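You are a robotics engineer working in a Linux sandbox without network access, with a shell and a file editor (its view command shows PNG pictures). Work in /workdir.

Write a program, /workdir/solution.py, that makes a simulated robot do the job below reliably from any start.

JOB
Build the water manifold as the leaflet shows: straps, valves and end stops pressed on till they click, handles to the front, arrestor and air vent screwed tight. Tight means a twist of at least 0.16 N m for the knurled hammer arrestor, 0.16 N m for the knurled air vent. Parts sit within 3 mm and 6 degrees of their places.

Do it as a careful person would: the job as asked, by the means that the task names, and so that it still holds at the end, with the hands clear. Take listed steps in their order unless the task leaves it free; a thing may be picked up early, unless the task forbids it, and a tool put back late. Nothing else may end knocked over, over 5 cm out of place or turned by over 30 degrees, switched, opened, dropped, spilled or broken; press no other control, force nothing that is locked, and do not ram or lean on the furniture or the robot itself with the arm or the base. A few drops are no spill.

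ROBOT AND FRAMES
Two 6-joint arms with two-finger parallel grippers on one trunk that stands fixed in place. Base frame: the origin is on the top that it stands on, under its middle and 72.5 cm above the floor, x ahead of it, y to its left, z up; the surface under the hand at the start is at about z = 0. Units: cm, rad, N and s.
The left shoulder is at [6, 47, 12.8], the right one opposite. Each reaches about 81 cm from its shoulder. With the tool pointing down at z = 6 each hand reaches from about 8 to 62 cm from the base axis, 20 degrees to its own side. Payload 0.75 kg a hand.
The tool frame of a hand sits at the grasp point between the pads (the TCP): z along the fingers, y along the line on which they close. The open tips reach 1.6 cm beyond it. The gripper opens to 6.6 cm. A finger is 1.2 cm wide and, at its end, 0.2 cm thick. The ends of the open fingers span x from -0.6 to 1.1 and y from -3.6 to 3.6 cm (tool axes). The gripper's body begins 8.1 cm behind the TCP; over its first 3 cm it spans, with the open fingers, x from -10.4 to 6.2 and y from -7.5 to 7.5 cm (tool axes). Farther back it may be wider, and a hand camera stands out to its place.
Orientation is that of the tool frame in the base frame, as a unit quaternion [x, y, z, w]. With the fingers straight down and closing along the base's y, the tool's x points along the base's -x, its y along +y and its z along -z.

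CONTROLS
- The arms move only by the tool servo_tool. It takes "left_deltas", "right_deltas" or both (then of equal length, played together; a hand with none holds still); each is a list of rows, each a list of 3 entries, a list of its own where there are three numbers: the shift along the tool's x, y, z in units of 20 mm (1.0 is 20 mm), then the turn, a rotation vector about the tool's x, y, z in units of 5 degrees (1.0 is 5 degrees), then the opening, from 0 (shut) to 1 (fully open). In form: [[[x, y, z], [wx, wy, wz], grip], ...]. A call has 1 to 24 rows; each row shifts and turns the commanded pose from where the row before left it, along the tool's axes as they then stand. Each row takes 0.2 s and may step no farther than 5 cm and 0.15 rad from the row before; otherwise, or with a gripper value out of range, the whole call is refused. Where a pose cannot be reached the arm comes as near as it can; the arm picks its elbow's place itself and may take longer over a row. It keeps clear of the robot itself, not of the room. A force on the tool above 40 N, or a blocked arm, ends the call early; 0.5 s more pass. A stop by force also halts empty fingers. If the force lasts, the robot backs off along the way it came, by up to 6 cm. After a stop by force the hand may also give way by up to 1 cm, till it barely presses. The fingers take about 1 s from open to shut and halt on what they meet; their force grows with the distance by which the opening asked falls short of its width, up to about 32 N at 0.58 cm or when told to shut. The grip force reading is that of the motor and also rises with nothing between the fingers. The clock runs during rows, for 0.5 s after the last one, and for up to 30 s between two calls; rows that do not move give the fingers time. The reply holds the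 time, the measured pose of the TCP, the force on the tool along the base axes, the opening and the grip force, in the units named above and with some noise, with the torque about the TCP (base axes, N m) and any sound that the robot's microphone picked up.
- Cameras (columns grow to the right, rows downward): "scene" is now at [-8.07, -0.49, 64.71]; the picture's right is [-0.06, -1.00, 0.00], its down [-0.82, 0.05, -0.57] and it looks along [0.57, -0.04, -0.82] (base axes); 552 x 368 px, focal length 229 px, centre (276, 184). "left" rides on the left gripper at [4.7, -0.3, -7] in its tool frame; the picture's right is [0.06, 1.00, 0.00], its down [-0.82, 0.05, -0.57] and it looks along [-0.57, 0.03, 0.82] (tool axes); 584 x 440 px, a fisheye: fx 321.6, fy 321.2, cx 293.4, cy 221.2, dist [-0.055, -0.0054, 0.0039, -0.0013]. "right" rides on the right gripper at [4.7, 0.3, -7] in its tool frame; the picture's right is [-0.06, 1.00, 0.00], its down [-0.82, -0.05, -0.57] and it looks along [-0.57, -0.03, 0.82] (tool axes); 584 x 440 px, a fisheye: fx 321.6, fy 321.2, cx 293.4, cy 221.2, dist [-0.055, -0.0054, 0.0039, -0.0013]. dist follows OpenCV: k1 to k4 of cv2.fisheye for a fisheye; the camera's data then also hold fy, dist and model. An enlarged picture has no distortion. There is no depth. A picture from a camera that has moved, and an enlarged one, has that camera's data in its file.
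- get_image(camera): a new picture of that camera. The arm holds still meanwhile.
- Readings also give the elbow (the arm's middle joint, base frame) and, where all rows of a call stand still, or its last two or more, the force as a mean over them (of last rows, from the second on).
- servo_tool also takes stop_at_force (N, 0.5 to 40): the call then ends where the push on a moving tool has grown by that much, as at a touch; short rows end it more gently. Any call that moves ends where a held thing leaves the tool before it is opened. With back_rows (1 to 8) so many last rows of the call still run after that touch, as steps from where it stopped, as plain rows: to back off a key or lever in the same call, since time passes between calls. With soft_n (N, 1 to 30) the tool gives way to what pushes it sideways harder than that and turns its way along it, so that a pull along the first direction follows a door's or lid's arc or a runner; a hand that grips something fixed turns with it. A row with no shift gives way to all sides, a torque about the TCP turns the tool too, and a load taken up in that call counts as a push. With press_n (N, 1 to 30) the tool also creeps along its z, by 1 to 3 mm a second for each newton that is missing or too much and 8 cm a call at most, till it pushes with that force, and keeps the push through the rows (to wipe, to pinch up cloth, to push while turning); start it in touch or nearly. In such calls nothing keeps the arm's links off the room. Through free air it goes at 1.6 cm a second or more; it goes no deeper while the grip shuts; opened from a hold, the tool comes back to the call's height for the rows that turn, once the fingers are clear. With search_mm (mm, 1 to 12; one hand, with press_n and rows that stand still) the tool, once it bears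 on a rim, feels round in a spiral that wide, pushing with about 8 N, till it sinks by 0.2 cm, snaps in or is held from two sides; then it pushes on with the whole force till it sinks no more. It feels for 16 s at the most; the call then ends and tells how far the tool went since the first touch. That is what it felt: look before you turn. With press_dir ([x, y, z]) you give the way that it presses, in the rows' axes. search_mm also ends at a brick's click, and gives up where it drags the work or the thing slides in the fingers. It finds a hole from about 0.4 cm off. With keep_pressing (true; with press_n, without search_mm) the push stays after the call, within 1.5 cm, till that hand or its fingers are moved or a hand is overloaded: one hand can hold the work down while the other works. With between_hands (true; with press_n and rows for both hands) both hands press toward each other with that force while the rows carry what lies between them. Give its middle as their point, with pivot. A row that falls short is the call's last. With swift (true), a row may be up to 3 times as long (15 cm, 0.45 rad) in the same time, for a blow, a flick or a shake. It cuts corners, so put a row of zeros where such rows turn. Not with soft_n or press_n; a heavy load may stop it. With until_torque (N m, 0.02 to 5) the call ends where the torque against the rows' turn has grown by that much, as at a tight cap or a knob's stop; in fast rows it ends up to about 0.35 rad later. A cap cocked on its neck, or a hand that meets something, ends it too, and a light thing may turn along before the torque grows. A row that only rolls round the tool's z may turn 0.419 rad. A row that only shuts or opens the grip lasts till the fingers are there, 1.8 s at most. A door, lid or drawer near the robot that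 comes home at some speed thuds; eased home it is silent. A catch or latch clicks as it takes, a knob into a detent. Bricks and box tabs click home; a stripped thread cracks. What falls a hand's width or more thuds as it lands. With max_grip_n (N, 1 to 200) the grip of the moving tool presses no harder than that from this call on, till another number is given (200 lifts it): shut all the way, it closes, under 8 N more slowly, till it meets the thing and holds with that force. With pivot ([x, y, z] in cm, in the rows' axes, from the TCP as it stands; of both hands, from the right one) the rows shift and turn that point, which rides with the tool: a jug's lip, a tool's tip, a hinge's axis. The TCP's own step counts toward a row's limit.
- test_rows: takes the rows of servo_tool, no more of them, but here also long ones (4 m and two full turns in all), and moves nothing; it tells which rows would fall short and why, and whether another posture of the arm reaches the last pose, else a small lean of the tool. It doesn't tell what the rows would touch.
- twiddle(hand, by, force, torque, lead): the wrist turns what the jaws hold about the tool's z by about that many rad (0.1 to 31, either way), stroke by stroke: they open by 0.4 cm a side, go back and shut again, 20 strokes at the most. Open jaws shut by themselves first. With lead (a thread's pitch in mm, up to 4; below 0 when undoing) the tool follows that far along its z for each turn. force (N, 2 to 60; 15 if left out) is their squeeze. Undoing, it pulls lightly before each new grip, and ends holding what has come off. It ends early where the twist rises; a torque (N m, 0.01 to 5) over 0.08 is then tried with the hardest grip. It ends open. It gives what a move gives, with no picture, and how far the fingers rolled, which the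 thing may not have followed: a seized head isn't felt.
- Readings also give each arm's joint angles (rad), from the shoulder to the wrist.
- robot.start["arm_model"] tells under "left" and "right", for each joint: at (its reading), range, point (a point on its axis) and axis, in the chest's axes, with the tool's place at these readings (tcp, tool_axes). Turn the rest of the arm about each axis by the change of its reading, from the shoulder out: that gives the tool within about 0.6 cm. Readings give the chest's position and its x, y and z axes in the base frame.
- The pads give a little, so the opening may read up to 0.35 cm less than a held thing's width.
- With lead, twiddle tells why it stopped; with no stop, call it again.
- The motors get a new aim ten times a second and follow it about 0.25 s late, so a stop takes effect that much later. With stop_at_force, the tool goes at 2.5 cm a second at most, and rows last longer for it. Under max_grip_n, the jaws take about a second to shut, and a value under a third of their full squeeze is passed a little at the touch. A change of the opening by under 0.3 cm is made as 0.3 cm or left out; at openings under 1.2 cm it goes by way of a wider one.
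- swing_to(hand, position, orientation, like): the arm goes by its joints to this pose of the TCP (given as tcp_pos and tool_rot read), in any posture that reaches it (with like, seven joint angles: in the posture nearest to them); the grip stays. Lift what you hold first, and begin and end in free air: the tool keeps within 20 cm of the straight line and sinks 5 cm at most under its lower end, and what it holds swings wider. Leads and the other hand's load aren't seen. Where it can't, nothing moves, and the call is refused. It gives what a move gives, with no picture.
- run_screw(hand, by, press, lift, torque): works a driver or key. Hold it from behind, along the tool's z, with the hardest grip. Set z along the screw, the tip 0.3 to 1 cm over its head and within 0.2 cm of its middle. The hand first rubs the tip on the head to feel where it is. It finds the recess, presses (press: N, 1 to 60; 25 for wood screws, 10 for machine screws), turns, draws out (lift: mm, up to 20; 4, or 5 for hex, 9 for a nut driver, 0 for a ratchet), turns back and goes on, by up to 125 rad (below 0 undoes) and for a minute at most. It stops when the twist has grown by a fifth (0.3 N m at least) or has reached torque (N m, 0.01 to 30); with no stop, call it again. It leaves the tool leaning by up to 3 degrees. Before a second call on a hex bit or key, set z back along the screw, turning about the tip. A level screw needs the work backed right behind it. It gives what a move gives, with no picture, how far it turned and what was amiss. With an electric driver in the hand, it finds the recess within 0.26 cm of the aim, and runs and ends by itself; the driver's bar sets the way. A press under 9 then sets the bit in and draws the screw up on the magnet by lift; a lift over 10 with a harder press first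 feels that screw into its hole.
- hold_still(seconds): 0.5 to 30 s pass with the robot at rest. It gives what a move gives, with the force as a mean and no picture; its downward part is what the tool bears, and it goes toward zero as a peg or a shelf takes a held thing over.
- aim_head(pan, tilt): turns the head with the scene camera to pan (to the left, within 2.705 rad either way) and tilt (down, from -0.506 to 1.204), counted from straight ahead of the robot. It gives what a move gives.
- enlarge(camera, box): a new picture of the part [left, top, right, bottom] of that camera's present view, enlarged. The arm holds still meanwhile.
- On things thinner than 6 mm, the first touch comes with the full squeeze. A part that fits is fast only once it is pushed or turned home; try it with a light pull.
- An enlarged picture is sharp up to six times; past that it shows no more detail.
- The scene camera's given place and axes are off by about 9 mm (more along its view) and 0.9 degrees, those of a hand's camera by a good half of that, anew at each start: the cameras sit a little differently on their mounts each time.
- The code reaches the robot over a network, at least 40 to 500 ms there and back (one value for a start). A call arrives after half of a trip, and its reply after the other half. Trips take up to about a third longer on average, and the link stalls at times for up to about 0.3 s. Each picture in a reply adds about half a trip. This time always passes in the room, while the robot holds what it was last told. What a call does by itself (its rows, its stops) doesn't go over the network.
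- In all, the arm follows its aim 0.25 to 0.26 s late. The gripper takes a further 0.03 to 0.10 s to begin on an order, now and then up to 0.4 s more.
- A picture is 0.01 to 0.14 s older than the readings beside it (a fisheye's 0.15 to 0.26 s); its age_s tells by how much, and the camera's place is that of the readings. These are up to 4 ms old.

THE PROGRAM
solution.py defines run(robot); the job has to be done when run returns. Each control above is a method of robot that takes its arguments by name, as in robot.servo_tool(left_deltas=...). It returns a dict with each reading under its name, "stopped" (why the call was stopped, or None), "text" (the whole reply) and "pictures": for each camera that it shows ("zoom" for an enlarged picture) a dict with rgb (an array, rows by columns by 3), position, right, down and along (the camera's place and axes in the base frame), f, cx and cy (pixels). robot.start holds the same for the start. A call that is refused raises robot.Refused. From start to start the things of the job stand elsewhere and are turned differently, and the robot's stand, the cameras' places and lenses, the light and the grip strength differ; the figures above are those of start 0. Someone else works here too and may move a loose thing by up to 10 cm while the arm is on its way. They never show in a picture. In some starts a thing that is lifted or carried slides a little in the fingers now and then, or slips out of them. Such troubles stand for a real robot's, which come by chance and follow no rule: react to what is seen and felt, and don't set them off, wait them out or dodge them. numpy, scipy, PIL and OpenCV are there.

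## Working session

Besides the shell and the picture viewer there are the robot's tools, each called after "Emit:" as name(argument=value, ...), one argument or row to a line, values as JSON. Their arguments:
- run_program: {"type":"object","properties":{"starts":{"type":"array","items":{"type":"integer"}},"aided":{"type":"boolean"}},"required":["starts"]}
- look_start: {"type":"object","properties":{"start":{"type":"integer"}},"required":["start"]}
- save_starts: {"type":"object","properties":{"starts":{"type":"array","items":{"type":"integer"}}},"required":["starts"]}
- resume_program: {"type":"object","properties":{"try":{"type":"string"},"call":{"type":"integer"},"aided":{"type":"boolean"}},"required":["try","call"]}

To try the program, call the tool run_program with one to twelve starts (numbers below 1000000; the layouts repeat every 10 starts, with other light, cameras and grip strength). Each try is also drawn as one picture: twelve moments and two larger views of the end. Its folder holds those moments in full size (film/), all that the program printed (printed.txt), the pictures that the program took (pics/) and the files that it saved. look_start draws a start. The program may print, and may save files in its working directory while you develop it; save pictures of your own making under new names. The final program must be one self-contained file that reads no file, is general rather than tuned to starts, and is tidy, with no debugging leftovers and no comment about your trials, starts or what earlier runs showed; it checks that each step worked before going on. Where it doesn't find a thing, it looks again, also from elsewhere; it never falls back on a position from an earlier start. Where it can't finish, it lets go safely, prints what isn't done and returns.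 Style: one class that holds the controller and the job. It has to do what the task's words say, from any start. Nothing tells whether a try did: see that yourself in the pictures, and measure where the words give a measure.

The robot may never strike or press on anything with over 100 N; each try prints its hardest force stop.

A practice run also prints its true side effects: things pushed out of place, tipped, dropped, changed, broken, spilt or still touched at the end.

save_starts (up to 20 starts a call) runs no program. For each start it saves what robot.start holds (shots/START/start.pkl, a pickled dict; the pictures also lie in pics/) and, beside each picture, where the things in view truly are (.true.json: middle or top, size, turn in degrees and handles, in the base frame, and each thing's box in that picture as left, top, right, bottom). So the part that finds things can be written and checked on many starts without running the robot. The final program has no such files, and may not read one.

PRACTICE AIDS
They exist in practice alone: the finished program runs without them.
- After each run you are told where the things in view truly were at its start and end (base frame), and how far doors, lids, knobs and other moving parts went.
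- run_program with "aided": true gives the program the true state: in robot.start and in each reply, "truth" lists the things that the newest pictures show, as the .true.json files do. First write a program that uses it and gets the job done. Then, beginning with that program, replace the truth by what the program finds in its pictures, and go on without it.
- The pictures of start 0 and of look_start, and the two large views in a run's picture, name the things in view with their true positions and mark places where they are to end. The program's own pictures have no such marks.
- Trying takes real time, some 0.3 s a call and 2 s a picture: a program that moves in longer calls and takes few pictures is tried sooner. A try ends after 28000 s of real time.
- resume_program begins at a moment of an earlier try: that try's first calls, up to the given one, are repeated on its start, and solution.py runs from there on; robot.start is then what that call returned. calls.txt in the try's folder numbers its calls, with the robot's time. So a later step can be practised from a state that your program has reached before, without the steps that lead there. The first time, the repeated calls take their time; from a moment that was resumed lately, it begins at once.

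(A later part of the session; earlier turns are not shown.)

```bash
cd /workdir && cat src/80_job.py
```

```text
    # ------------------------------------------------------------ planning

    def trouble(self, tool):
        """How often something has gone wrong with a hand at about this pose."""
        return sum(np.linalg.norm(tool[:3, 3] - at[:3, 3]) < 7 and np.sum(tool[:3, :3] * at[:3, :3]) > 2.87
                   for at in self.mishaps)

    def grasps(self, part, starts, without=(), **limits):
        """Yields the ways in which a hand can take a part from some poses, in the order of the grasp's price."""
        how, around = Record(**{**vars(handling_of(part)), **limits}), self.obstacles(part, *without)
        options = sorted((0.12 * k + 0.3 * n + max(depth - 0.3, 0) + 1.5 * (hold[1] < how.holds[0][1]) + 1.5 * (gap < 1),
                          tilt, hold, depth, gap) for k, tilt in enumerate(how.tilts) for n, hold in enumerate(how.holds)
                         for depth in how.depths for gap in (1.8, 0.9) if abs(tilt) == 90 or not hold[3])
        for (price, tilt, (point, width, count, roll), depth, gap), start in itertools.product(options, starts):
            yaws = np.arange(count) * 2 * math.pi / count
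            if abs(start[2, 2]) < 0.5 and count > 2:
                yaws = heading(-start[2]) + np.radians([0, 180, 10, -10, 190, 170, 20, -20, 200, 160])
            for grasp in (grasp_pose(point, yaw, tilt * DEG, depth, roll) for yaw in yaws):
                room = clearance(hand_shape(grasp, width + 0.8) + hand_shape(grasp, width + gap), part.solid.skin, -99)
                handle_hidden, trouble = 'valve' in part.name and grasp[1, 0] > 0, self.trouble(start @ grasp)
                for arm in self.arms if room > 0.15 and trouble < 3 else ():
                    cost = price + 4 * max(0.4 - room, 0) + 0.8 * handle_hidden + trouble
                    cost += awkwardness(arm.chain, start @ grasp, width + gap - 0.4, around, 3.5)
                    if cost < np.inf:
                        yield Record(price=price, cost=cost, arm=arm, part=part, start=start, grasp=grasp,
                                     point=point, width=width, gap=gap)

    def any_grasps(self, part, without=(), tilts=ANY_TILT):
        """The same for a part that only has to be carried."""
        how = handling_of(part)
        return self.grasps(part, self.ways_up(part), without, tilts=tilts, depths={*how.depths, 1},
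                           holds=how.holds + how.spare)

    def accessible(self, part):
        """Whether a hand could move a part if the other loose ones were not there."""
        return any(self.any_grasps(part, self.loose(), ANY_TILT + SHUNT_TILT))

    def plan(self, part, grasps, goals, entry, bound=np.inf):
        """The best of the grasps, with the best of the goals to take the part to; None if there is no such move."""
        best, around, known = None, self.obstacles(part), {}
        for move in itertools.takewhile(lambda move: move.price < bound, grasps):
            for goal in goals if move.cost < bound else ():
                tool = goal @ move.grasp
                key = (move.arm, *np.round(tool[:3].ravel(), 2))
                if key not in known:
                    known[key] = awkwardness(move.arm.chain, tool, move.width + 0.8, around, entry + 2)
                    known[key] += self.trouble(tool)
                if move.cost + known[key] < bound:
                    bound = move.cost + known[key]
                    best = Record(**{**vars(move), 'cost': bound}, goal=goal)
        return best

    def plan_fitting(self, part, starts, place, bound=np.inf):
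        how = handling_of(part)
        return self.plan(part, self.grasps(part, starts), spun(part.solid, place, how.turns), how.entry, bound)

    def ways_up(self, part):
        """The poses that a part may be taken to have: a lying pipe can go in with either end."""
        at = located(part)
        return [at, at @ end_for_end(part.solid)] if handling_of(part).both_ends and not is_upright(part) else [at]

    def taken_ground(self, part):
        """The points of the table that are covered by other things, or where something has gone wrong."""
        return cKDTree(np.r_[self.obstacles(part)[:, :2], np.reshape([at[:2, 3] for at in self.mishaps], (-1, 2))])

    def free_spots(self, part, ample=5):
        """Poses in which a part could stand on the table with room around it, the nearest first."""
        taken, here = self.taken_ground(part), middle_of(part)
        spots = []
        for x, y in itertools.product(range(14, 55, 3), range(-36, 37, 3)):
            at = pose((x, y, 0)) @ turned(Z, heading(located(self.board)[:3, 0]))
            if (room := room_around(part.solid, at, taken)) > 2:
                spots.append((np.linalg.norm(at[:3, 3] - here) - 6 * min(room, ample), at))
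        chosen = []
        for _, at in sorted(spots, key=lambda spot: spot[0]):
            if all(np.linalg.norm(at[:3, 3] - other[:3, 3]) > 8 for other in chosen):
                chosen.append(at)
        return chosen

    def plan_detour(self, part, place=None, shun=None):
        """A move that stands a part on a free spot of the table: one from which it can go on to a place,
        or one far from a part to shun."""
        grasps = list(self.any_grasps(part))
        spots = [at for at in self.free_spots(part) if not shun or np.linalg.norm(at[:3, 3] - middle_of(shun)) > 16]
        for spot in spots[:12] if grasps else ():
            goals = spun(part.solid, spot, 24 if handling_of(part).slim else 2)
            while move := self.plan(part, grasps, goals, 1):
                if place is None or self.plan_fitting(part, [move.goal], place):
                    return move
                goals = [at for at in goals if at[:3, 0] @ move.goal[:3, 0] < 0.5 and handling_of(part).turns < 3]
        return None

    def plan_clearing(self, part):
        """A move that takes away a loose neighbour which may keep the hands from a part."""
        gaps = {other: np.linalg.norm(middle_of(other) - middle_of(part)) for other in self.loose() if other is not part}
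        moves = (self.plan_detour(other, shun=part) for other in sorted(gaps, key=gaps.get) if gaps[other] < 15)
        return next(filter(None, moves), None)

    def plan_laying(self, part, tilts, rests, after=UPRIGHT):
        """A move that lays a part down, in one of some resting poses, where a hand can stand it up
        (or stand it up as turned by `after`)."""
        grasps, depth = list(self.any_grasps(part, tilts=tilts)), max(1, *handling_of(part).depths)
        taken = self.taken_ground(part)
        for extra, spot in itertools.product((0.9, 2.5), self.free_spots(part, 9) if grasps else ()):
            goals = [goal for rest in rests for goal in spun(part.solid, pose(spot[:3, 3]) @ rest, 12)
                     if room_around(part.solid, goal, taken) > 1.4
                     and any(move.cost < move.price + extra + 2 * (depth - 1)
                             for move in self.grasps(part, [goal @ after], tilts=(55, -50), depths=[depth]))]
            if move := self.plan(part, grasps, goals, 1):
                return move
        return None

    def plan_shunt(self, part):
        """A move that lays a part which is not upright where it can be stood up."""
        if is_upright(part):
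            return None
        at = located(part)
        level = pose(rot=aligning(at[:3, 2], unit(at[:3, 2] * (1, 1, 0) + 1e-9)) @ at[:3, :3])
        level = pose(-apply(level, part.solid.bounds.mean(0)) * (1, 1, 0) - Z * lowest(part.solid, level)) @ level
        return self.plan_laying(part, SHUNT_TILT, [level])

    def plan_stroke(self, part):
        """A long run of grasps through which a hand can turn a part clockwise, as upright as it can."""
        how, around = handling_of(part), self.obstacles(part)
        point, width, *_ = how.holds[0]
        for tilt in how.tilts:
            grasps, runs = [grasp_pose(point, -k * TWIST_STEP, tilt * DEG, 0) for k in range(45)], []
            for arm in self.arms:
                def possible(grasp):
                    tool = located(part) @ grasp
                    return (awkwardness(arm.chain, tool, width + 1, around, 0) < np.inf and
                            abs(inverse(arm.chain, tool)[5]) < 2.8)

                runs += [(list(run), arm) for fine, run in itertools.groupby(grasps, possible) if fine]
            run, arm = max(runs, key=lambda item: len(item[0]), default=([], None))
            if len(run) > 7:
                return Record(arm=arm, part=part, grasp=run[0], run=run[:-2], width=width, gap=1.4)
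        raise Setback(f'there is no room to turn the {part.name}')

    def best_turn(self, arm, places, lift):
        """Of some places for its load, the one that a hand reaches best; or None."""
        around = self.obstacles(arm.load)
        for margin in (0.15, -0.07):
            costs = [awkwardness(arm.chain, at @ inv(arm.load.local), arm.width + 0.8, around, lift, margin)
                     for at in places]
            if min(costs) < np.inf:
                return places[np.argmin(costs)]
        return None

    # ------------------------------------------------------------ handling

    def grasp(self, move):
        """Brings the hand to a part and shuts it on it."""
        arm, part = move.arm, move.part
        needed = [other for other in (part.parent, part) if other and not rides_on(other, self.board)] or [self.board]
        arm.grip, arm.span = min(move.width + move.gap, OPEN), move.width
        self.travel(arm, located(part) @ move.grasp @ pose(-Z * 5))
        self.look(arm, *needed)
        if self.sight_handle(arm, part):
            self.travel(arm, located(part) @ move.grasp @ pose(-Z * 5))
        self.glide(arm, located(part) @ move.grasp)
        self.look(arm, *needed, enough=0.3)
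        self.shut_on(arm, part, move.grasp)

    def shut_on(self, arm, part, grasp):
        self.settle(arm, located(part) @ grasp, 0.12)
        self.set_grip(arm, 0)
        if not -0.5 < arm.width - arm.span < 0.25:
            if not any(seat.fast and seat.part is part for seat in self.seats):
                self.refute(part)
            raise Setback(f'the grip missed the {part.name}')

    def pick(self, move):
        arm, part = move.arm, move.part
        if not np.allclose(move.start, located(part), atol=0.5):
            attach(self.belief, part, None, move.start, ON_TABLE * 0.3)
        try:
            self.grasp(move)
        except Setback:
            self.forget(part)
            raise
        tool, arm.origin = located(arm), located(part)
        held = inv(tool) @ located(part)
        centred = pose(-Y * apply(held, move.point)[1]) @ held
        attach(self.belief, part, arm, tool @ centred, (0.1, 0.05, 0.1, 0.012, 0.02, 0.02), tool)
        arm.load = part
        self.vacate(part)
        self.glide(arm, lifted(tool, 4))
        self.check_load(arm)
        self.look(arm)

    def check_load(self, arm):
        if arm.load and arm.width < arm.span - 0.7:
            name = arm.load.name
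            self.refute(arm.load)
            raise Setback(f'the {name} has left the fingers')

    def lower(self, arm, place, entry, *needed):
        """Brings the load straight over a place, which may ride on a part, and down to its entry."""
        part = arm.load

        def tool_at(height):
            return lifted(place(), height) @ inv(part.local)

        self.travel(arm, tool_at(entry + 3))
        self.check_load(arm)
        self.look(arm, *needed)
        self.glide(arm, tool_at(entry + 0.7))
        self.look(arm, *needed)
        foot = part.solid.bounds[::2] * (1, 1, 0)
        self.settle(arm, tool_at(entry + 0.45), 0.14 if 'bar' in part.name else 0.09, apply(part.local, foot))
        for height in np.arange(entry + 0.1, 0.2 if 'bar' in part.name else entry - 0.1, -0.3):
            self.follow(arm, [inverse(arm.chain, tool_at(height))])

    def height_over(self, arm, place):
        return (located(arm) @ arm.load.local)[2, 3] - place[2, 3]

    def release(self, arm):
        self.anchor(arm)
        self.set_grip(arm, max(arm.width, arm.span) + 1)

    def let_go(self, arm):
        self.release(arm)
        self.glide(arm, located(arm) @ pose(-Z * 5))

    def put_down(self, arm, *wished):
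        """Sets the load on the table: where wished, or else on a free spot, or else where it was taken from."""
        part = arm.load
        spots = (spun(part.solid, spot, 24 if handling_of(part).slim else 2) for spot in self.free_spots(part))
        options = (self.best_turn(arm, places, 3) for places in itertools.chain([wished] * len(wished), spots))
        place = next((at for at in options if at is not None), wished[0] if wished else arm.origin)
        self.lower(arm, lambda: place, 0.3)
        self.press(arm, 3, [arm.command] * 6)
        self.check_load(arm)
        attach(self.belief, part, None, pose((located(part) - place)[:3, 3] * (1, 1, 0)) @ place, ON_TABLE * 0.3)
        arm.load = None
        self.let_go(arm)
        self.look(arm, part)

    def carry(self, move, what):
        if move is None:
            raise Setback(f'no hand can get at the {what}')
        self.pick(move)
        self.put_down(move.arm, move.goal)

    # ------------------------------------------------------------ fitting the parts

    def loose(self):
        seated = [seat.part for seat in self.seats]
        return [part for part in self.parts if part not in seated and part.name.split()[-1] in HANDLING]

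    def fetch(self, seat):
        """Takes a part for a seat into a hand. One that cannot go straight there is first set down elsewhere."""
        for _ in range(5):
            parts, move = [part for part in self.loose() if part.name == seat.name], None
            if not parts:
                raise Setback(f'no {seat.name} is to be seen')
            for part in parts:
                bound = move.cost if move else np.inf
                move = self.plan_fitting(part, self.ways_up(part), place_of(seat), bound) or move
            if move:
                self.pick(move)
                return move.arm
            detours = itertools.chain((self.plan_detour(part, place_of(seat)) for part in parts),
                                      map(self.plan_shunt, parts), map(self.plan_clearing, parts))
            self.carry(next(filter(None, detours), None), seat.name)
        raise Setback(f'no hand can take the {seat.name} to its place')

    def turn_over(self, part):
        """A valve looks the same either way up but clicks only one way. Lays it down, to be stood on its other end."""
        swap = end_for_end(part.solid)
        if part.parent:
            self.carry(self.plan_detour(part), part.name)
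        if not is_lying(part):
            move = self.plan_laying(part, (55, -50, 70, -45, 45), [ON_SIDE, ON_SIDE @ swap], swap)
            self.carry(move or self.plan_laying(part, (55, -50, 70, -45, 45), [ON_HANDLE], swap), part.name)
        attach(self.belief, part, None, located(part) @ swap, ON_TABLE * 0.3)
        part.misses = 0

    def engage(self, arm, seat):
        """Sets the load onto its seat with a light push."""
        part, how, base = arm.load, handling_of(seat), seat.base.part
        for attempt in range(3):
            place = self.best_turn(arm, spun(part.solid, place_of(seat), how.turns), how.entry + 2)
            if place is None:
                break
            local = inv(located(base)) @ place
            self.lower(arm, lambda: located(base) @ local, how.entry, self.board)
            self.clicked = False
            self.press(arm, min(how.forces[0], 10), [arm.command] * 8, **({'search_mm': 4} if attempt else {}))
            self.check_load(arm)
            if self.height_over(arm, place_of(seat)) < (0.3 if 'bar' in part.name else how.entry - 0.35):
                seat.part, seat.at, arm.load = part, local, None
                attach(self.belief, part, base, lifted(place_of(seat), 0.55 * how.screwed), (0.03,) * 3 + (0.003,) * 3)
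                return
            self.anchor(arm)
            self.glide(arm, lifted(located(arm), 3))
        self.put_down(arm)
        raise Setback(f'the {part.name} did not go on')

    def press_home(self, arm, seat):
        """Presses a part down, harder and harder until it clicks or the fingers slide down it."""
        how = handling_of(seat)
        floor = located(arm)[2, 3] - how.entry
        self.anchor(arm)
        for force in how.forces:
            if not self.clicked and located(arm)[2, 3] > floor:
                self.push(arm, force)
        seat.fast = self.clicked and how.clicks
        seat.part.misses = 0 if seat.fast else seat.part.misses + ('valve' in seat.name)

    def screw_home(self, seat):
        """Runs a part down its thread stroke by stroke, following it with a light push, and tightens it.
        Returns the arm."""
        part, move = seat.part, self.plan_stroke(seat.part)
        arm = move.arm
        self.grasp(move)
        for _ in range(int(32 / TWIST_STEP / len(move.run)) + 1):
            way = [inverse(arm.chain, located(part) @ grasp) for grasp in move.run]
            commands = self.steering(arm, way[:1] + way)[0]
            self.send(arm, commands[:2])
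            stopped = self.press(arm, 4, commands[2:], until_torque=0.2)
            if np.linalg.norm((inv(located(part)) @ located(arm))[:2, 3]) > 0.6:
                raise Setback(f'the fingers have slid off the {part.name}')
            steps = np.linalg.norm(way - true_angles(arm, arm.q), axis=1).argmin()
            part.local = lifted(part.local, -np.clip((part.local - seat.at)[2, 3], 0, 0.029 * TWIST_STEP * steps))
            seat.fast = (stopped or arm.twist > 0.2) and self.tighten(arm)
            if seat.fast:
                break
            self.release(arm)
            self.follow(arm, way[steps::-1])
            loosen(self.belief, part, (0.02, 0.02, 0.1, 0, 0, 0))
            self.look(arm, self.board)
            self.shut_on(arm, part, move.grasp)
        return arm

    def tighten(self, arm):
        """Turns on in small steps until the wrist bears the full twist; its own friction adds about 0.08 N m."""
        for _ in range(10):
            if arm.q[5] > 2.9 or self.send(arm, [arm.command @ turned(self.downward(arm), 0.07)] * 3):
                break
            if arm.twist > TIGHT + 0.08:
                return True
        return arm.twist > TIGHT

    def misfit(self, seat):
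        """How far any corner of a part is from where it belongs."""
        corners = seat.part.solid.bounds
        return np.linalg.norm(apply(located(seat.part), corners) - apply(place_of(seat), corners), axis=1).max()

    def take_again(self, seat):
        """Grips a part that sits on its seat and turns it the way that it should stand. Returns the arm."""
        part = seat.part
        move = self.plan(part, self.grasps(part, [located(part)]), [place_of(seat)], 0)
        if move is None:
            raise Setback(f'no hand can get at the {seat.name}')
        self.grasp(move)
        self.clicked = seat.fast
        upright = lifted(place_of(seat), (located(part) - place_of(seat))[2, 3])
        self.settle(move.arm, upright @ move.grasp, 0.06, apply(inv(move.grasp), part.solid.bounds))
        part.local = inv(located(part.parent)) @ upright
        return move.arm

    def fill(self, seat):
        """Fits a part into a seat, or takes it up where an earlier attempt ended, and checks it."""
        for part in [part for part in self.parts if part.misses > 1]:
            self.turn_over(part)
        arm = None
        if seat.part is None:
            arm = next((arm for arm in self.arms if arm.load), None) or self.fetch(seat)
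            self.engage(arm, seat)
        if handling_of(seat).screwed:
            if arm:
                self.let_go(arm)
            arm = self.screw_home(seat)
        else:
            arm = arm or self.take_again(seat)
            self.press_home(arm, seat)
        self.let_go(arm)
        self.check_seat(arm, seat)
        seat.done = True

    def check_seat(self, arm, seat):
        part, how = seat.part, handling_of(seat)
        size = np.ptp(part.solid.bounds, axis=0).max()
        loosen(self.belief, part, (0.06, 0.06, 0.3, 0.1 / size, 0.3 / size, 0.07 * ('valve' in part.name)), located(part))
        self.look(arm, self.board)
        if part.seen > 12 and part.fit < 0.35 and not seat.fast:
            self.refute(part)
            raise Setback(f'the {seat.name} has not stayed in its place')
        if not seat.fast and (how.clicks or how.screwed or self.misfit(seat) > 0.28):
            if 'bar' in seat.name:
                self.vacate(part)
                loosen(self.belief, part, (0.3, 0.3, 0.4, 0.05, 0.03, 0.02), located(part))
            raise Setback(f'the {seat.name} is not home')
        self.sight_handle(arm, part)
        if 'valve' in seat.name and abs(offset(part.local, seat.at)[5]) > 3 * DEG and seat.turnings < 2:
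            seat.turnings += 1
            raise Setback(f'the handle of the {seat.name} is not to the front')

    def recover(self, seat, anew):
        """Takes the hands out of the way and has a new look at everything. To begin anew, the load is set down."""
        for arm in self.arms:
            if not arm.parked:
                with contextlib.suppress(Setback):
                    self.check_load(arm)
                if arm.load or arm.grip:
                    self.anchor(arm)
                else:
                    self.release(arm)
                self.park(arm)
        self.survey()
        for arm in self.arms:
            if arm.load and (anew or arm.load.name != seat.name or arm.load.misses):
                self.put_down(arm)
        self.confirm()
        for name in dict.fromkeys(['board', seat.name]):
            self.hunt(name)

    def attempt(self, seat):
        """Tries a step once; after a setback, only when all has been looked at anew."""
        seat.tries += 1
        try:
            if seat.tries > 1 or self.stale:
                self.recover(seat, seat.tries > 2)
            if seat is self.next_seat():
                if not self.board:
                    raise Setback('the board is not to be seen')
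                self.fill(seat)
        except Setback as setback:
            print(f'{seat.name}: {setback}')
            self.mishaps += [located(arm) for arm in self.arms if not arm.parked]

    def prepare(self):
        for arm in self.arms:
            self.anchor(arm)
            self.park(arm)
        self.call('aim_head', pan=0, tilt=1.05)
        self.survey()
        for arm in self.arms:
            self.calibrate(arm)
        self.confirm()
        for name in self.missing():
            if name != 'leaflet':
                self.hunt(name)

    def wind_up(self):
        for arm in self.arms:
            try:
                self.anchor(arm)
                if arm.load:
                    self.put_down(arm)
                elif not arm.grip:
                    self.set_grip(arm, arm.width + 1)
                self.park(arm)
            except Setback as setback:
                print(f'{arm.side} hand: {setback}')

    def build(self):
        try:
            self.prepare()
        except Setback as setback:
            print(f'looking around: {setback}')
        while (seat := self.next_seat()) and seat.tries < 16:
            self.attempt(seat)
        self.wind_up()
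        undone = [seat.name for seat in self.seats if not seat.done]
        print('Not done: ' + ', '.join(undone) if undone else 'The manifold is built.')


def run(robot):
    ManifoldBuilder(robot).build()
```

```bash
cd /workdir && cat src/10_geom.py src/20_parts.py
```

```text
"""Builds the water manifold shown on the leaflet with two arms.

All lengths are in cm. Every part has a small solid model made of blocks and
cones. The models are matched to the edges in the camera pictures, which tells
where the parts are and where the hands truly are relative to them.
"""
import contextlib
import itertools
import math
from collections import Counter
from types import SimpleNamespace

import cv2
import numpy as np
from scipy.spatial import cKDTree
from scipy.spatial.transform import Rotation


class Record(SimpleNamespace):
    """Named fields, compared by identity."""
    __eq__, __ne__, __hash__ = object.__eq__, object.__ne__, object.__hash__


# ---------------------------------------------------------------- rigid motion

X, Y, Z = np.eye(3)
DEG = math.pi / 180


def unit(v):
    return v / np.maximum(np.linalg.norm(v, axis=-1, keepdims=True), 1e-12)


def exp_rot(w):
    return cv2.Rodrigues(np.asarray(w, float))[0]


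def log_rot(rot):
    return Rotation.from_matrix(rot).as_rotvec()


def pose(position=(0, 0, 0), rot=None):
    out = np.eye(4)
    out[:3, 3] = position
    if rot is not None:
        out[:3, :3] = rot
    return out


def turned(axis, angle):
    return pose(rot=exp_rot(axis * angle))


def inv(a):
    return pose(-a[:3, :3].T @ a[:3, 3], a[:3, :3].T)


def apply(a, points):
    return np.asarray(points) @ a[:3, :3].T + a[:3, 3]


def nudged(a, twist):
    """Shifts a pose and turns it about its own origin, both along the outer axes."""
    return pose(a[:3, 3] + twist[:3], exp_rot(twist[3:]) @ a[:3, :3])


def offset(a, b):
    """The twist that nudges pose b to pose a."""
    return np.r_[a[:3, 3] - b[:3, 3], log_rot(a[:3, :3] @ b[:3, :3].T)]


def adjoint(a):
    """Takes a twist in the frame of pose a to a twist about the outer origin."""
    rot = a[:3, :3]
    return np.block([[rot, np.cross(a[:3, 3], rot.T).T], [np.zeros((3, 3)), rot]])


def lifted(a, height):
    return pose(Z * height) @ a


def aligning(a, b):
    """The shortest rotation that takes direction a to direction b."""
    axis = np.cross(a, b)
    return exp_rot(unit(axis) * math.atan2(np.linalg.norm(axis), a @ b))


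def heading(v):
    return math.atan2(v[1], v[0])


def wrap(angle):
    return (angle + math.pi) % (2 * math.pi) - math.pi


# ---------------------------------------------------------------- solid models

OPAQUE, TABLE, WOOD, STEEL, BLUE, RED, BRASS, COPPER, BLACK, WHITE, BORE, PAPER = range(-1, 11)
CORNERS = np.array(list(itertools.product((0, 1), repeat=3)))
BLOCK_EDGES = np.array([(a, a + bit) for bit in (1, 2, 4) for a in range(8) if not a & bit])
BLOCK_FACES = np.array([(0, 1, 3, 2), (4, 6, 7, 5), (0, 4, 5, 1), (2, 3, 7, 6), (0, 2, 6, 4), (1, 5, 7, 3)])


def block(material, xs, ys, zs, top=None):
    """A box, or with top = (xs, ys) a box that tapers from zs[0] to zs[1]."""
    spans = [(sorted(xs), sorted(ys)), tuple(map(sorted, top or (xs, ys)))]
    return [('block', material, [(spans[k][0][i], spans[k][1][j], zs[k]) for i, j, k in CORNERS])]


def lathe(material, profile, at=(0, 0, 0), axis=Z):
    """A solid of revolution through the (height, radius) pairs of the profile."""
    return [('cone', material, [*(np.array(at) + axis * z0), *axis, z1 - z0, r0, r1])
            for (z0, r0), (z1, r1) in zip(profile, profile[1:])]


def solid(*groups):
    pieces = [piece for group in groups for piece in group]
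    blocks = [p for p in pieces if p[0] == 'block']
    cones = [p for p in pieces if p[0] == 'cone']
    return make_solid(np.array([p[2] for p in blocks], float).reshape(-1, 8, 3),
                      np.array([p[2] for p in cones], float).reshape(-1, 9), np.array([p[1] for p in blocks + cones]))


def make_solid(blocks, cones, materials):
    shape = Record(blocks=blocks, cones=cones, materials=materials)
    shape.skin = skin(shape)
    shape.bounds = np.where(CORNERS, shape.skin.max(0), shape.skin.min(0))
    return shape


def skin(shape, spacing=0.7):
    """Points all over the surface of a solid."""
    def fractions(length):
        return np.linspace(0, 1, 2 + int(length / spacing))[:, None]

    points = []
    for a, b, c, d in shape.blocks[:, BLOCK_FACES].reshape(-1, 4, 3):
        u, v = fractions(np.linalg.norm(b - a)), fractions(np.linalg.norm(d - a))[:, None]
        points.append((a + (b - a) * u) * (1 - v) + (d + (c - d) * u) * v)
    for *frame, length, r0, r1 in shape.cones:
        turn, v = fractions(2 * math.pi * max(r0, r1)) * 2 * math.pi, fractions(length)[:, None]
        ring = (X * np.cos(turn) + Y * np.sin(turn)) @ aligning(Z, np.array(frame[3:])).T
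        points.append(frame[:3] + v * length * frame[3:] + ring * (r0 + (r1 - r0) * v))
    points = np.concatenate([p.reshape(-1, 3) for p in points])
    return points[np.unique(np.round(points / (spacing / 2)), axis=0, return_index=True)[1]]


def lowest(shape, at):
    return (shape.skin @ at[2, :3]).min() + at[2, 3]


def spun(shape, at, turns):
    """A solid's pose in several evenly spaced headings."""
    middle = apply(at, Z * shape.bounds[:, 2].mean())
    return [pose(middle) @ turned(Z, 2 * math.pi * k / turns) @ pose(-middle) @ at for k in range(turns)]


def compose(items):
    """Puts (solid, pose) pairs into one world that rays can be cast into."""
    blocks = np.concatenate([apply(at, s.blocks) for s, at in items])
    cones = np.concatenate([np.c_[apply(at, s.cones[:, :3]), s.cones[:, 3:6] @ at[:3, :3].T, s.cones[:, 6:]]
                            for s, at in items])
    owner = [[k] * len(s.blocks) for k, (s, _) in enumerate(items)]
    owner += [[k] * len(s.cones) for k, (s, _) in enumerate(items)]
    material = [s.materials[:len(s.blocks)] for s, _ in items] + [s.materials[len(s.blocks):] for s, _ in items]
    faces = blocks[:, BLOCK_FACES]
    middle = blocks.mean(1)
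    normal = unit(np.cross(faces[:, :, 2] - faces[:, :, 0], faces[:, :, 3] - faces[:, :, 1]))
    normal *= np.sign(((faces.mean(2) - middle[:, None]) * normal).sum(2))[..., None]
    return Record(blocks=blocks, cones=cones, normal=normal, level=(normal * faces.mean(2)).sum(2),
                  owner=np.array(sum(owner, []) + [-1]), material=np.concatenate(material + [[TABLE]]),
                  middle=np.r_[middle, cones[:, :3] + cones[:, 3:6] * cones[:, 6:7] / 2],
                  radius=np.r_[np.linalg.norm(blocks - middle[:, None], axis=2).max(1),
                               np.hypot(cones[:, 6] / 2, cones[:, 7:].max(1))])


def cast(world, origin, rays):
    """For unit rays: the piece that each meets first (-1: none), how far, and the normal there."""
    towards = world.middle - origin
    least = np.sqrt(np.maximum((towards ** 2).sum(1) - world.radius ** 2, 0))
    least[least == 0] = -np.inf
    piece, ray = np.nonzero(towards @ rays.T >= least[:, None])
    count = len(world.blocks)
    split = np.searchsorted(piece, count)
    with np.errstate(divide='ignore', invalid='ignore'):
        b, d = piece[:split], rays[ray[:split]]
        slope = np.einsum('kfc,kc->kf', world.normal[b], d)
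        t = (world.level - world.normal @ origin)[b] / slope
        entering = np.where(slope < 0, t, -np.inf)
        t_block = entering.max(1)
        t_block[t_block > np.where(slope >= 0, t, np.inf).min(1)] = np.inf
        n_block = world.normal[b, entering.argmax(1)]

        cone, d = world.cones[piece[split:] - count], rays[ray[split:]]
        start, axis, length, r0 = origin - cone[:, :3], cone[:, 3:6], cone[:, 6], cone[:, 7]
        taper = (cone[:, 8] - r0) / length
        sz, dz = (start * axis).sum(1), (d * axis).sum(1)
        sr, dr = start - axis * sz[:, None], d - axis * dz[:, None]
        qa = (dr * dr).sum(1) - (taper * dz) ** 2
        qb = (sr * dr).sum(1) - (r0 + taper * sz) * taper * dz
        qc = (sr * sr).sum(1) - (r0 + taper * sz) ** 2
        t_side = (-qb - np.sqrt(qb * qb - qa * qc)) / qa
        on_side = (sz + t_side * dz >= 0) & (sz + t_side * dz <= length)
        t_cap = (np.where(dz > 0, 0, length) - sz) / dz
        on_cap = (qa * t_cap + 2 * qb) * t_cap + qc <= 0
        t_cone = np.where(on_cap, t_cap, np.where(on_side, t_side, np.inf))
        n_cone = np.where(on_cap[:, None], -axis * np.sign(dz)[:, None],
                          unit(unit(sr + dr * t_side[:, None]) - axis * taper[:, None]))
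    t = np.r_[t_block, t_cone]
    order = np.flatnonzero((t > 0) & np.isfinite(t))
    order = order[np.argsort(-t[order])]
    met, far, normal = np.full(len(rays), -1), np.full(len(rays), 1e3), np.tile(Z, (len(rays), 1))
    met[ray[order]], far[ray[order]], normal[ray[order]] = piece[order], t[order], np.r_[n_block, n_cone][order]
    return met, far, normal


def spread(counts):
    """For each of several lines, its index and evenly spaced fractions along it."""
    counts = np.maximum(counts, 1).astype(int)
    index = np.repeat(np.arange(len(counts)), counts)
    return index, (np.arange(len(index)) - np.repeat(np.cumsum(counts) - counts, counts) + 0.5) / counts[index]


def outline(world, origin, spacing, chosen):
    """Points, tangents and pieces along the edges and contours of the chosen pieces, `spacing` rad apart."""
    count = len(world.blocks)
    step = spacing * np.maximum(np.linalg.norm(world.middle - origin, axis=1), 5)
    b, c = np.flatnonzero(chosen[:count]), np.flatnonzero(chosen[count:])
    cone = world.cones[c]
    axis, length, radii = cone[:, 3:6], cone[:, 6], cone[:, 7:]
    ends = np.stack([cone[:, :3], cone[:, :3] + axis * length[:, None]], 1)
    view = origin - cone[:, :3]
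    height = (view * axis).sum(1)
    across = view - axis * height[:, None]
    u = unit(across + 1e-9)
    v = np.cross(axis, u)
    cosine = (radii[:, 0] + (radii[:, 1] - radii[:, 0]) / length * height) / (np.linalg.norm(across, axis=1) + 1e-9)
    seen = np.abs(cosine) < 1
    lines, pieces = [world.blocks[b][:, BLOCK_EDGES].reshape(-1, 2, 3)], [np.repeat(b, 12)]
    for side in (1, -1):
        radial = u * cosine[:, None] + v * side * np.sqrt(np.maximum(1 - cosine ** 2, 0))[:, None]
        lines.append((ends + radii[:, :, None] * radial[:, None])[seen])
        pieces.append(c[seen] + count)
    lines, pieces = np.concatenate(lines), np.concatenate(pieces)
    along = lines[:, 1] - lines[:, 0]
    k, t = spread(np.round(np.linalg.norm(along, axis=1) / step[pieces]))
    rim, turn = spread(np.round(2 * math.pi * radii / step[c + count, None]).ravel())
    cos, sin = np.cos(2 * math.pi * turn)[:, None], np.sin(2 * math.pi * turn)[:, None]
    ring = ends.reshape(-1, 3)[rim] + radii.ravel()[rim, None] * (u[rim // 2] * cos + v[rim // 2] * sin)
    return (np.r_[lines[k, 0] + along[k] * t[:, None], ring],
            np.r_[unit(along[k]), v[rim // 2] * cos - u[rim // 2] * sin],
            np.r_[pieces[k], c[rim // 2] + count])


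# ---------------------------------------------------------------- cameras

def camera_pose(picture):
    axes = np.c_[picture['right'], picture['down'], picture['along']]
    return pose(picture['position'], Rotation.from_matrix(axes).as_matrix())


def project(view, points):
    local = apply(inv(view.pose), points)
    return local[..., :2] / np.maximum(local[..., 2:], 1e-3) * view.f + view.centre


def rays_through(view, pixels):
    flat = (np.asarray(pixels, float) - view.centre) / view.f
    return unit(np.concatenate([flat, np.ones_like(flat[..., :1])], -1)) @ view.pose[:3, :3].T


def on_level(view, pixels, height):
    rays = rays_through(view, pixels)
    return view.pose[:3, 3] + rays * (height - view.pose[2, 3]) / rays[..., 2:]


def pixel_grid(image, step=1):
    return np.stack(np.meshgrid(*(np.arange(0, size, step) for size in image.shape[1::-1])), -1)


def in_frame(view, pixels, margin=0):
    size = view.rgb.shape[1::-1]
    return ((pixels >= margin) & (pixels <= np.array(size) - 1 - margin)).all(-1)


def sample(image, pixels):
    pixels = np.asarray(pixels, np.float32)
    return cv2.remap(image, pixels[..., 0], pixels[..., 1], cv2.INTER_LINEAR, borderMode=cv2.BORDER_REPLICATE)


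# ---------------------------------------------------------------- the parts
# A part's frame lies in the middle of its foot; on the board, x runs to the right and y to the back.

PORT_PITCH, BAR_ROW, POST_X = 5.4, 4.2, 14.85
UPRIGHT = pose()
HOLES = [pose((x, y, 0.4)) for y in (-5, 0, 5) for x in (-2.5, 2.5)]


def board_solid():
    pieces = [block(WOOD, (-18, 18), (-8.48, 8.48), (0, 1.8)),
              block(BLUE, (-4.48, 4.48), (6.48, 8.15), (1.75, 1.81)),
              block(RED, (-4.48, 4.48), (-6.48, -8.15), (1.75, 1.81))]
    for side in (1, -1):
        xs, x = (side * 13.45, side * 16.6), side * POST_X
        pieces += [block(STEEL, xs, ys, (2.78, 4)) for ys in ((-6.6, -5.6), (-2.8, 2.8), (5.6, 6.6))]
        pieces += [block(STEEL, xs, (-6.6, 6.6), (1.8, 2.78)),
                   block(STEEL, (side * 16.1, side * 16.6), (-6.6, 6.6), (2.78, 4)),
                   block(STEEL, (x - 1.12, x + 1.12), (-1.12, 1.12), (4, 5.4)),
                   block(STEEL, (x - 0.52, x + 0.52), (-0.52, 0.52), (5.4, 6.7))]
    return solid(*pieces)


def bar_solid(colour):
    stubs = [lathe(COPPER, [(2.5, 0.77), (4.62, 0.77), (4.72, 0.67)], X * PORT_PITCH * k) for k in (-2, -1, 0, 1)]
    return solid(block(colour, (-16, 16), (-1.28, 1.28), (0, 2.5)), *stubs,
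                 lathe(BRASS, [(2.5, 0.77), (3.83, 0.77), (3.93, 0.67)], X * PORT_PITCH * 2))


def valve_solid(colour):
    return solid(lathe(WHITE, [(0, 1.27), (0.3, 1.27)]), lathe(BRASS, [(0.3, 1.34), (5.9, 1.34)]),
                 lathe(WHITE, [(5.9, 1.27), (6.2, 1.27)]), lathe(BORE, [(-0.005, 0.8), (6.205, 0.8)]),
                 lathe(BRASS, [(1.2, 0.49), (1.96, 0.49)], Z * 3.1, -Y),
                 block(colour, (-0.57, 0.57), (-1.96, -2.635), (1.55, 4.65)))


def pipe_solid(colour):
    return solid(lathe(colour, [(0, 0.77), (9, 0.77)]), lathe(BORE, [(-0.005, 0.575), (9.005, 0.575)]))


def lying(height, radius, slope=0.0, roll=0.0):
    """The pose of a round part that lies along x with its middle over the origin."""
    return pose(Z * radius) @ turned(Y, math.pi / 2 + slope) @ turned(Z, roll) @ pose(-Z * height / 2)


def end_for_end(shape):
    """The turn that swaps the ends of a valve or a pipe, which then looks the same."""
    return pose(Z * np.sum(shape.bounds[:2, 2])) @ turned(Y, math.pi)


def kind(shape, colours, *rests, twins=(UPRIGHT,)):
    """rests: the ways in which it can rest on a table, each with the range of headings worth trying.
    twins: the poses, in its own frame, in which it looks much the same."""
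    return Record(solid=shape, colours=np.atleast_1d(colours), rests=[(at, span * DEG) for at, span in rests],
                  twins=twins)


ON_SIDE, ON_HANDLE = lying(6.2, 1.35, 0, 163 * DEG), lying(6.2, 2.635, 0, 90 * DEG)
KINDS = {
    'board': kind(board_solid(), WOOD, (UPRIGHT, 360)),
    'leaflet': kind(solid(block(PAPER, (-21, 21), (0, 0.3), (0.2, 25.9), ((-21, 21), (14.85, 15.15)))),
                    PAPER, (turned(Z, -105 * DEG), 30)),
    'rack': kind(solid(block(WOOD, (-4.7, 4.7), (-7.2, 7.2), (0, 2.97))), WOOD, (UPRIGHT, 180)),
    'strap': kind(solid(*[block(BLACK, (s * 0.55, s * 6.37), (-1.19, 1.19), (0, 1.37)) for s in (1, -1)],
                        *[block(BLACK, (-0.55, 0.55), (s * 0.55, s * 1.19), (0, 1.37)) for s in (1, -1)]),
                  BLACK, (UPRIGHT, 180)),
    'end stop': kind(solid(lathe(WHITE, [(0, 1.27), (0.3, 1.27)]), lathe(BORE, [(-0.005, 0.8), (2.2, 0.8)]),
                           lathe(BRASS, [(0.3, 1.33), (2.66, 1.33), (2.97, 1.03)])),
                     BRASS, (UPRIGHT, 0), (lying(2.97, 1.35), 360), (pose(Z * 2.97) @ turned(Y, math.pi), 0)),
    'vent': kind(solid(lathe(BRASS, [(0, 1.59), (1.93, 1.59)]),
                       lathe(STEEL, [(1.93, 1.59), (2.4, 1.78), (5.72, 1.78), (6.22, 1.375)]),
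                       lathe(RED, [(6.22, 0.485), (7.15, 0.485)])),
                 [BRASS, RED], (UPRIGHT, 0), (lying(7.15, 1.8), 360)),
    'arrestor': kind(solid(lathe(BRASS, [(0, 1.595), (1.77, 1.595)]),
                           lathe(COPPER, [(1.77, 1.33), (9.53, 1.33), (10.03, 1.2), (10.43, 0.85), (10.68, 0.28)])),
                     COPPER, (UPRIGHT, 0), (lying(10.7, 1.5, 2 * DEG), 360))}
for name, colour in (('blue', BLUE), ('red', RED)):
    KINDS[f'{name} bar'] = kind(
        bar_solid(colour), colour, (UPRIGHT, 360),
        *[(pose(Z * 1.28) @ turned(X, side * math.pi / 2) @ pose(-Z * 1.25), 360) for side in (1, -1)],
        twins=[pose(X * PORT_PITCH * k) @ turned(Z, turn) for k in range(-2, 3) for turn in (0, math.pi)])
    KINDS[f'{name} valve'] = kind(valve_solid(colour), BRASS, (UPRIGHT, 360), (ON_SIDE, 360), (ON_HANDLE, 180))
    KINDS[f'{name} pipe'] = kind(pipe_solid(colour), colour, (lying(9, 0.8), 180), (UPRIGHT, 0))
```

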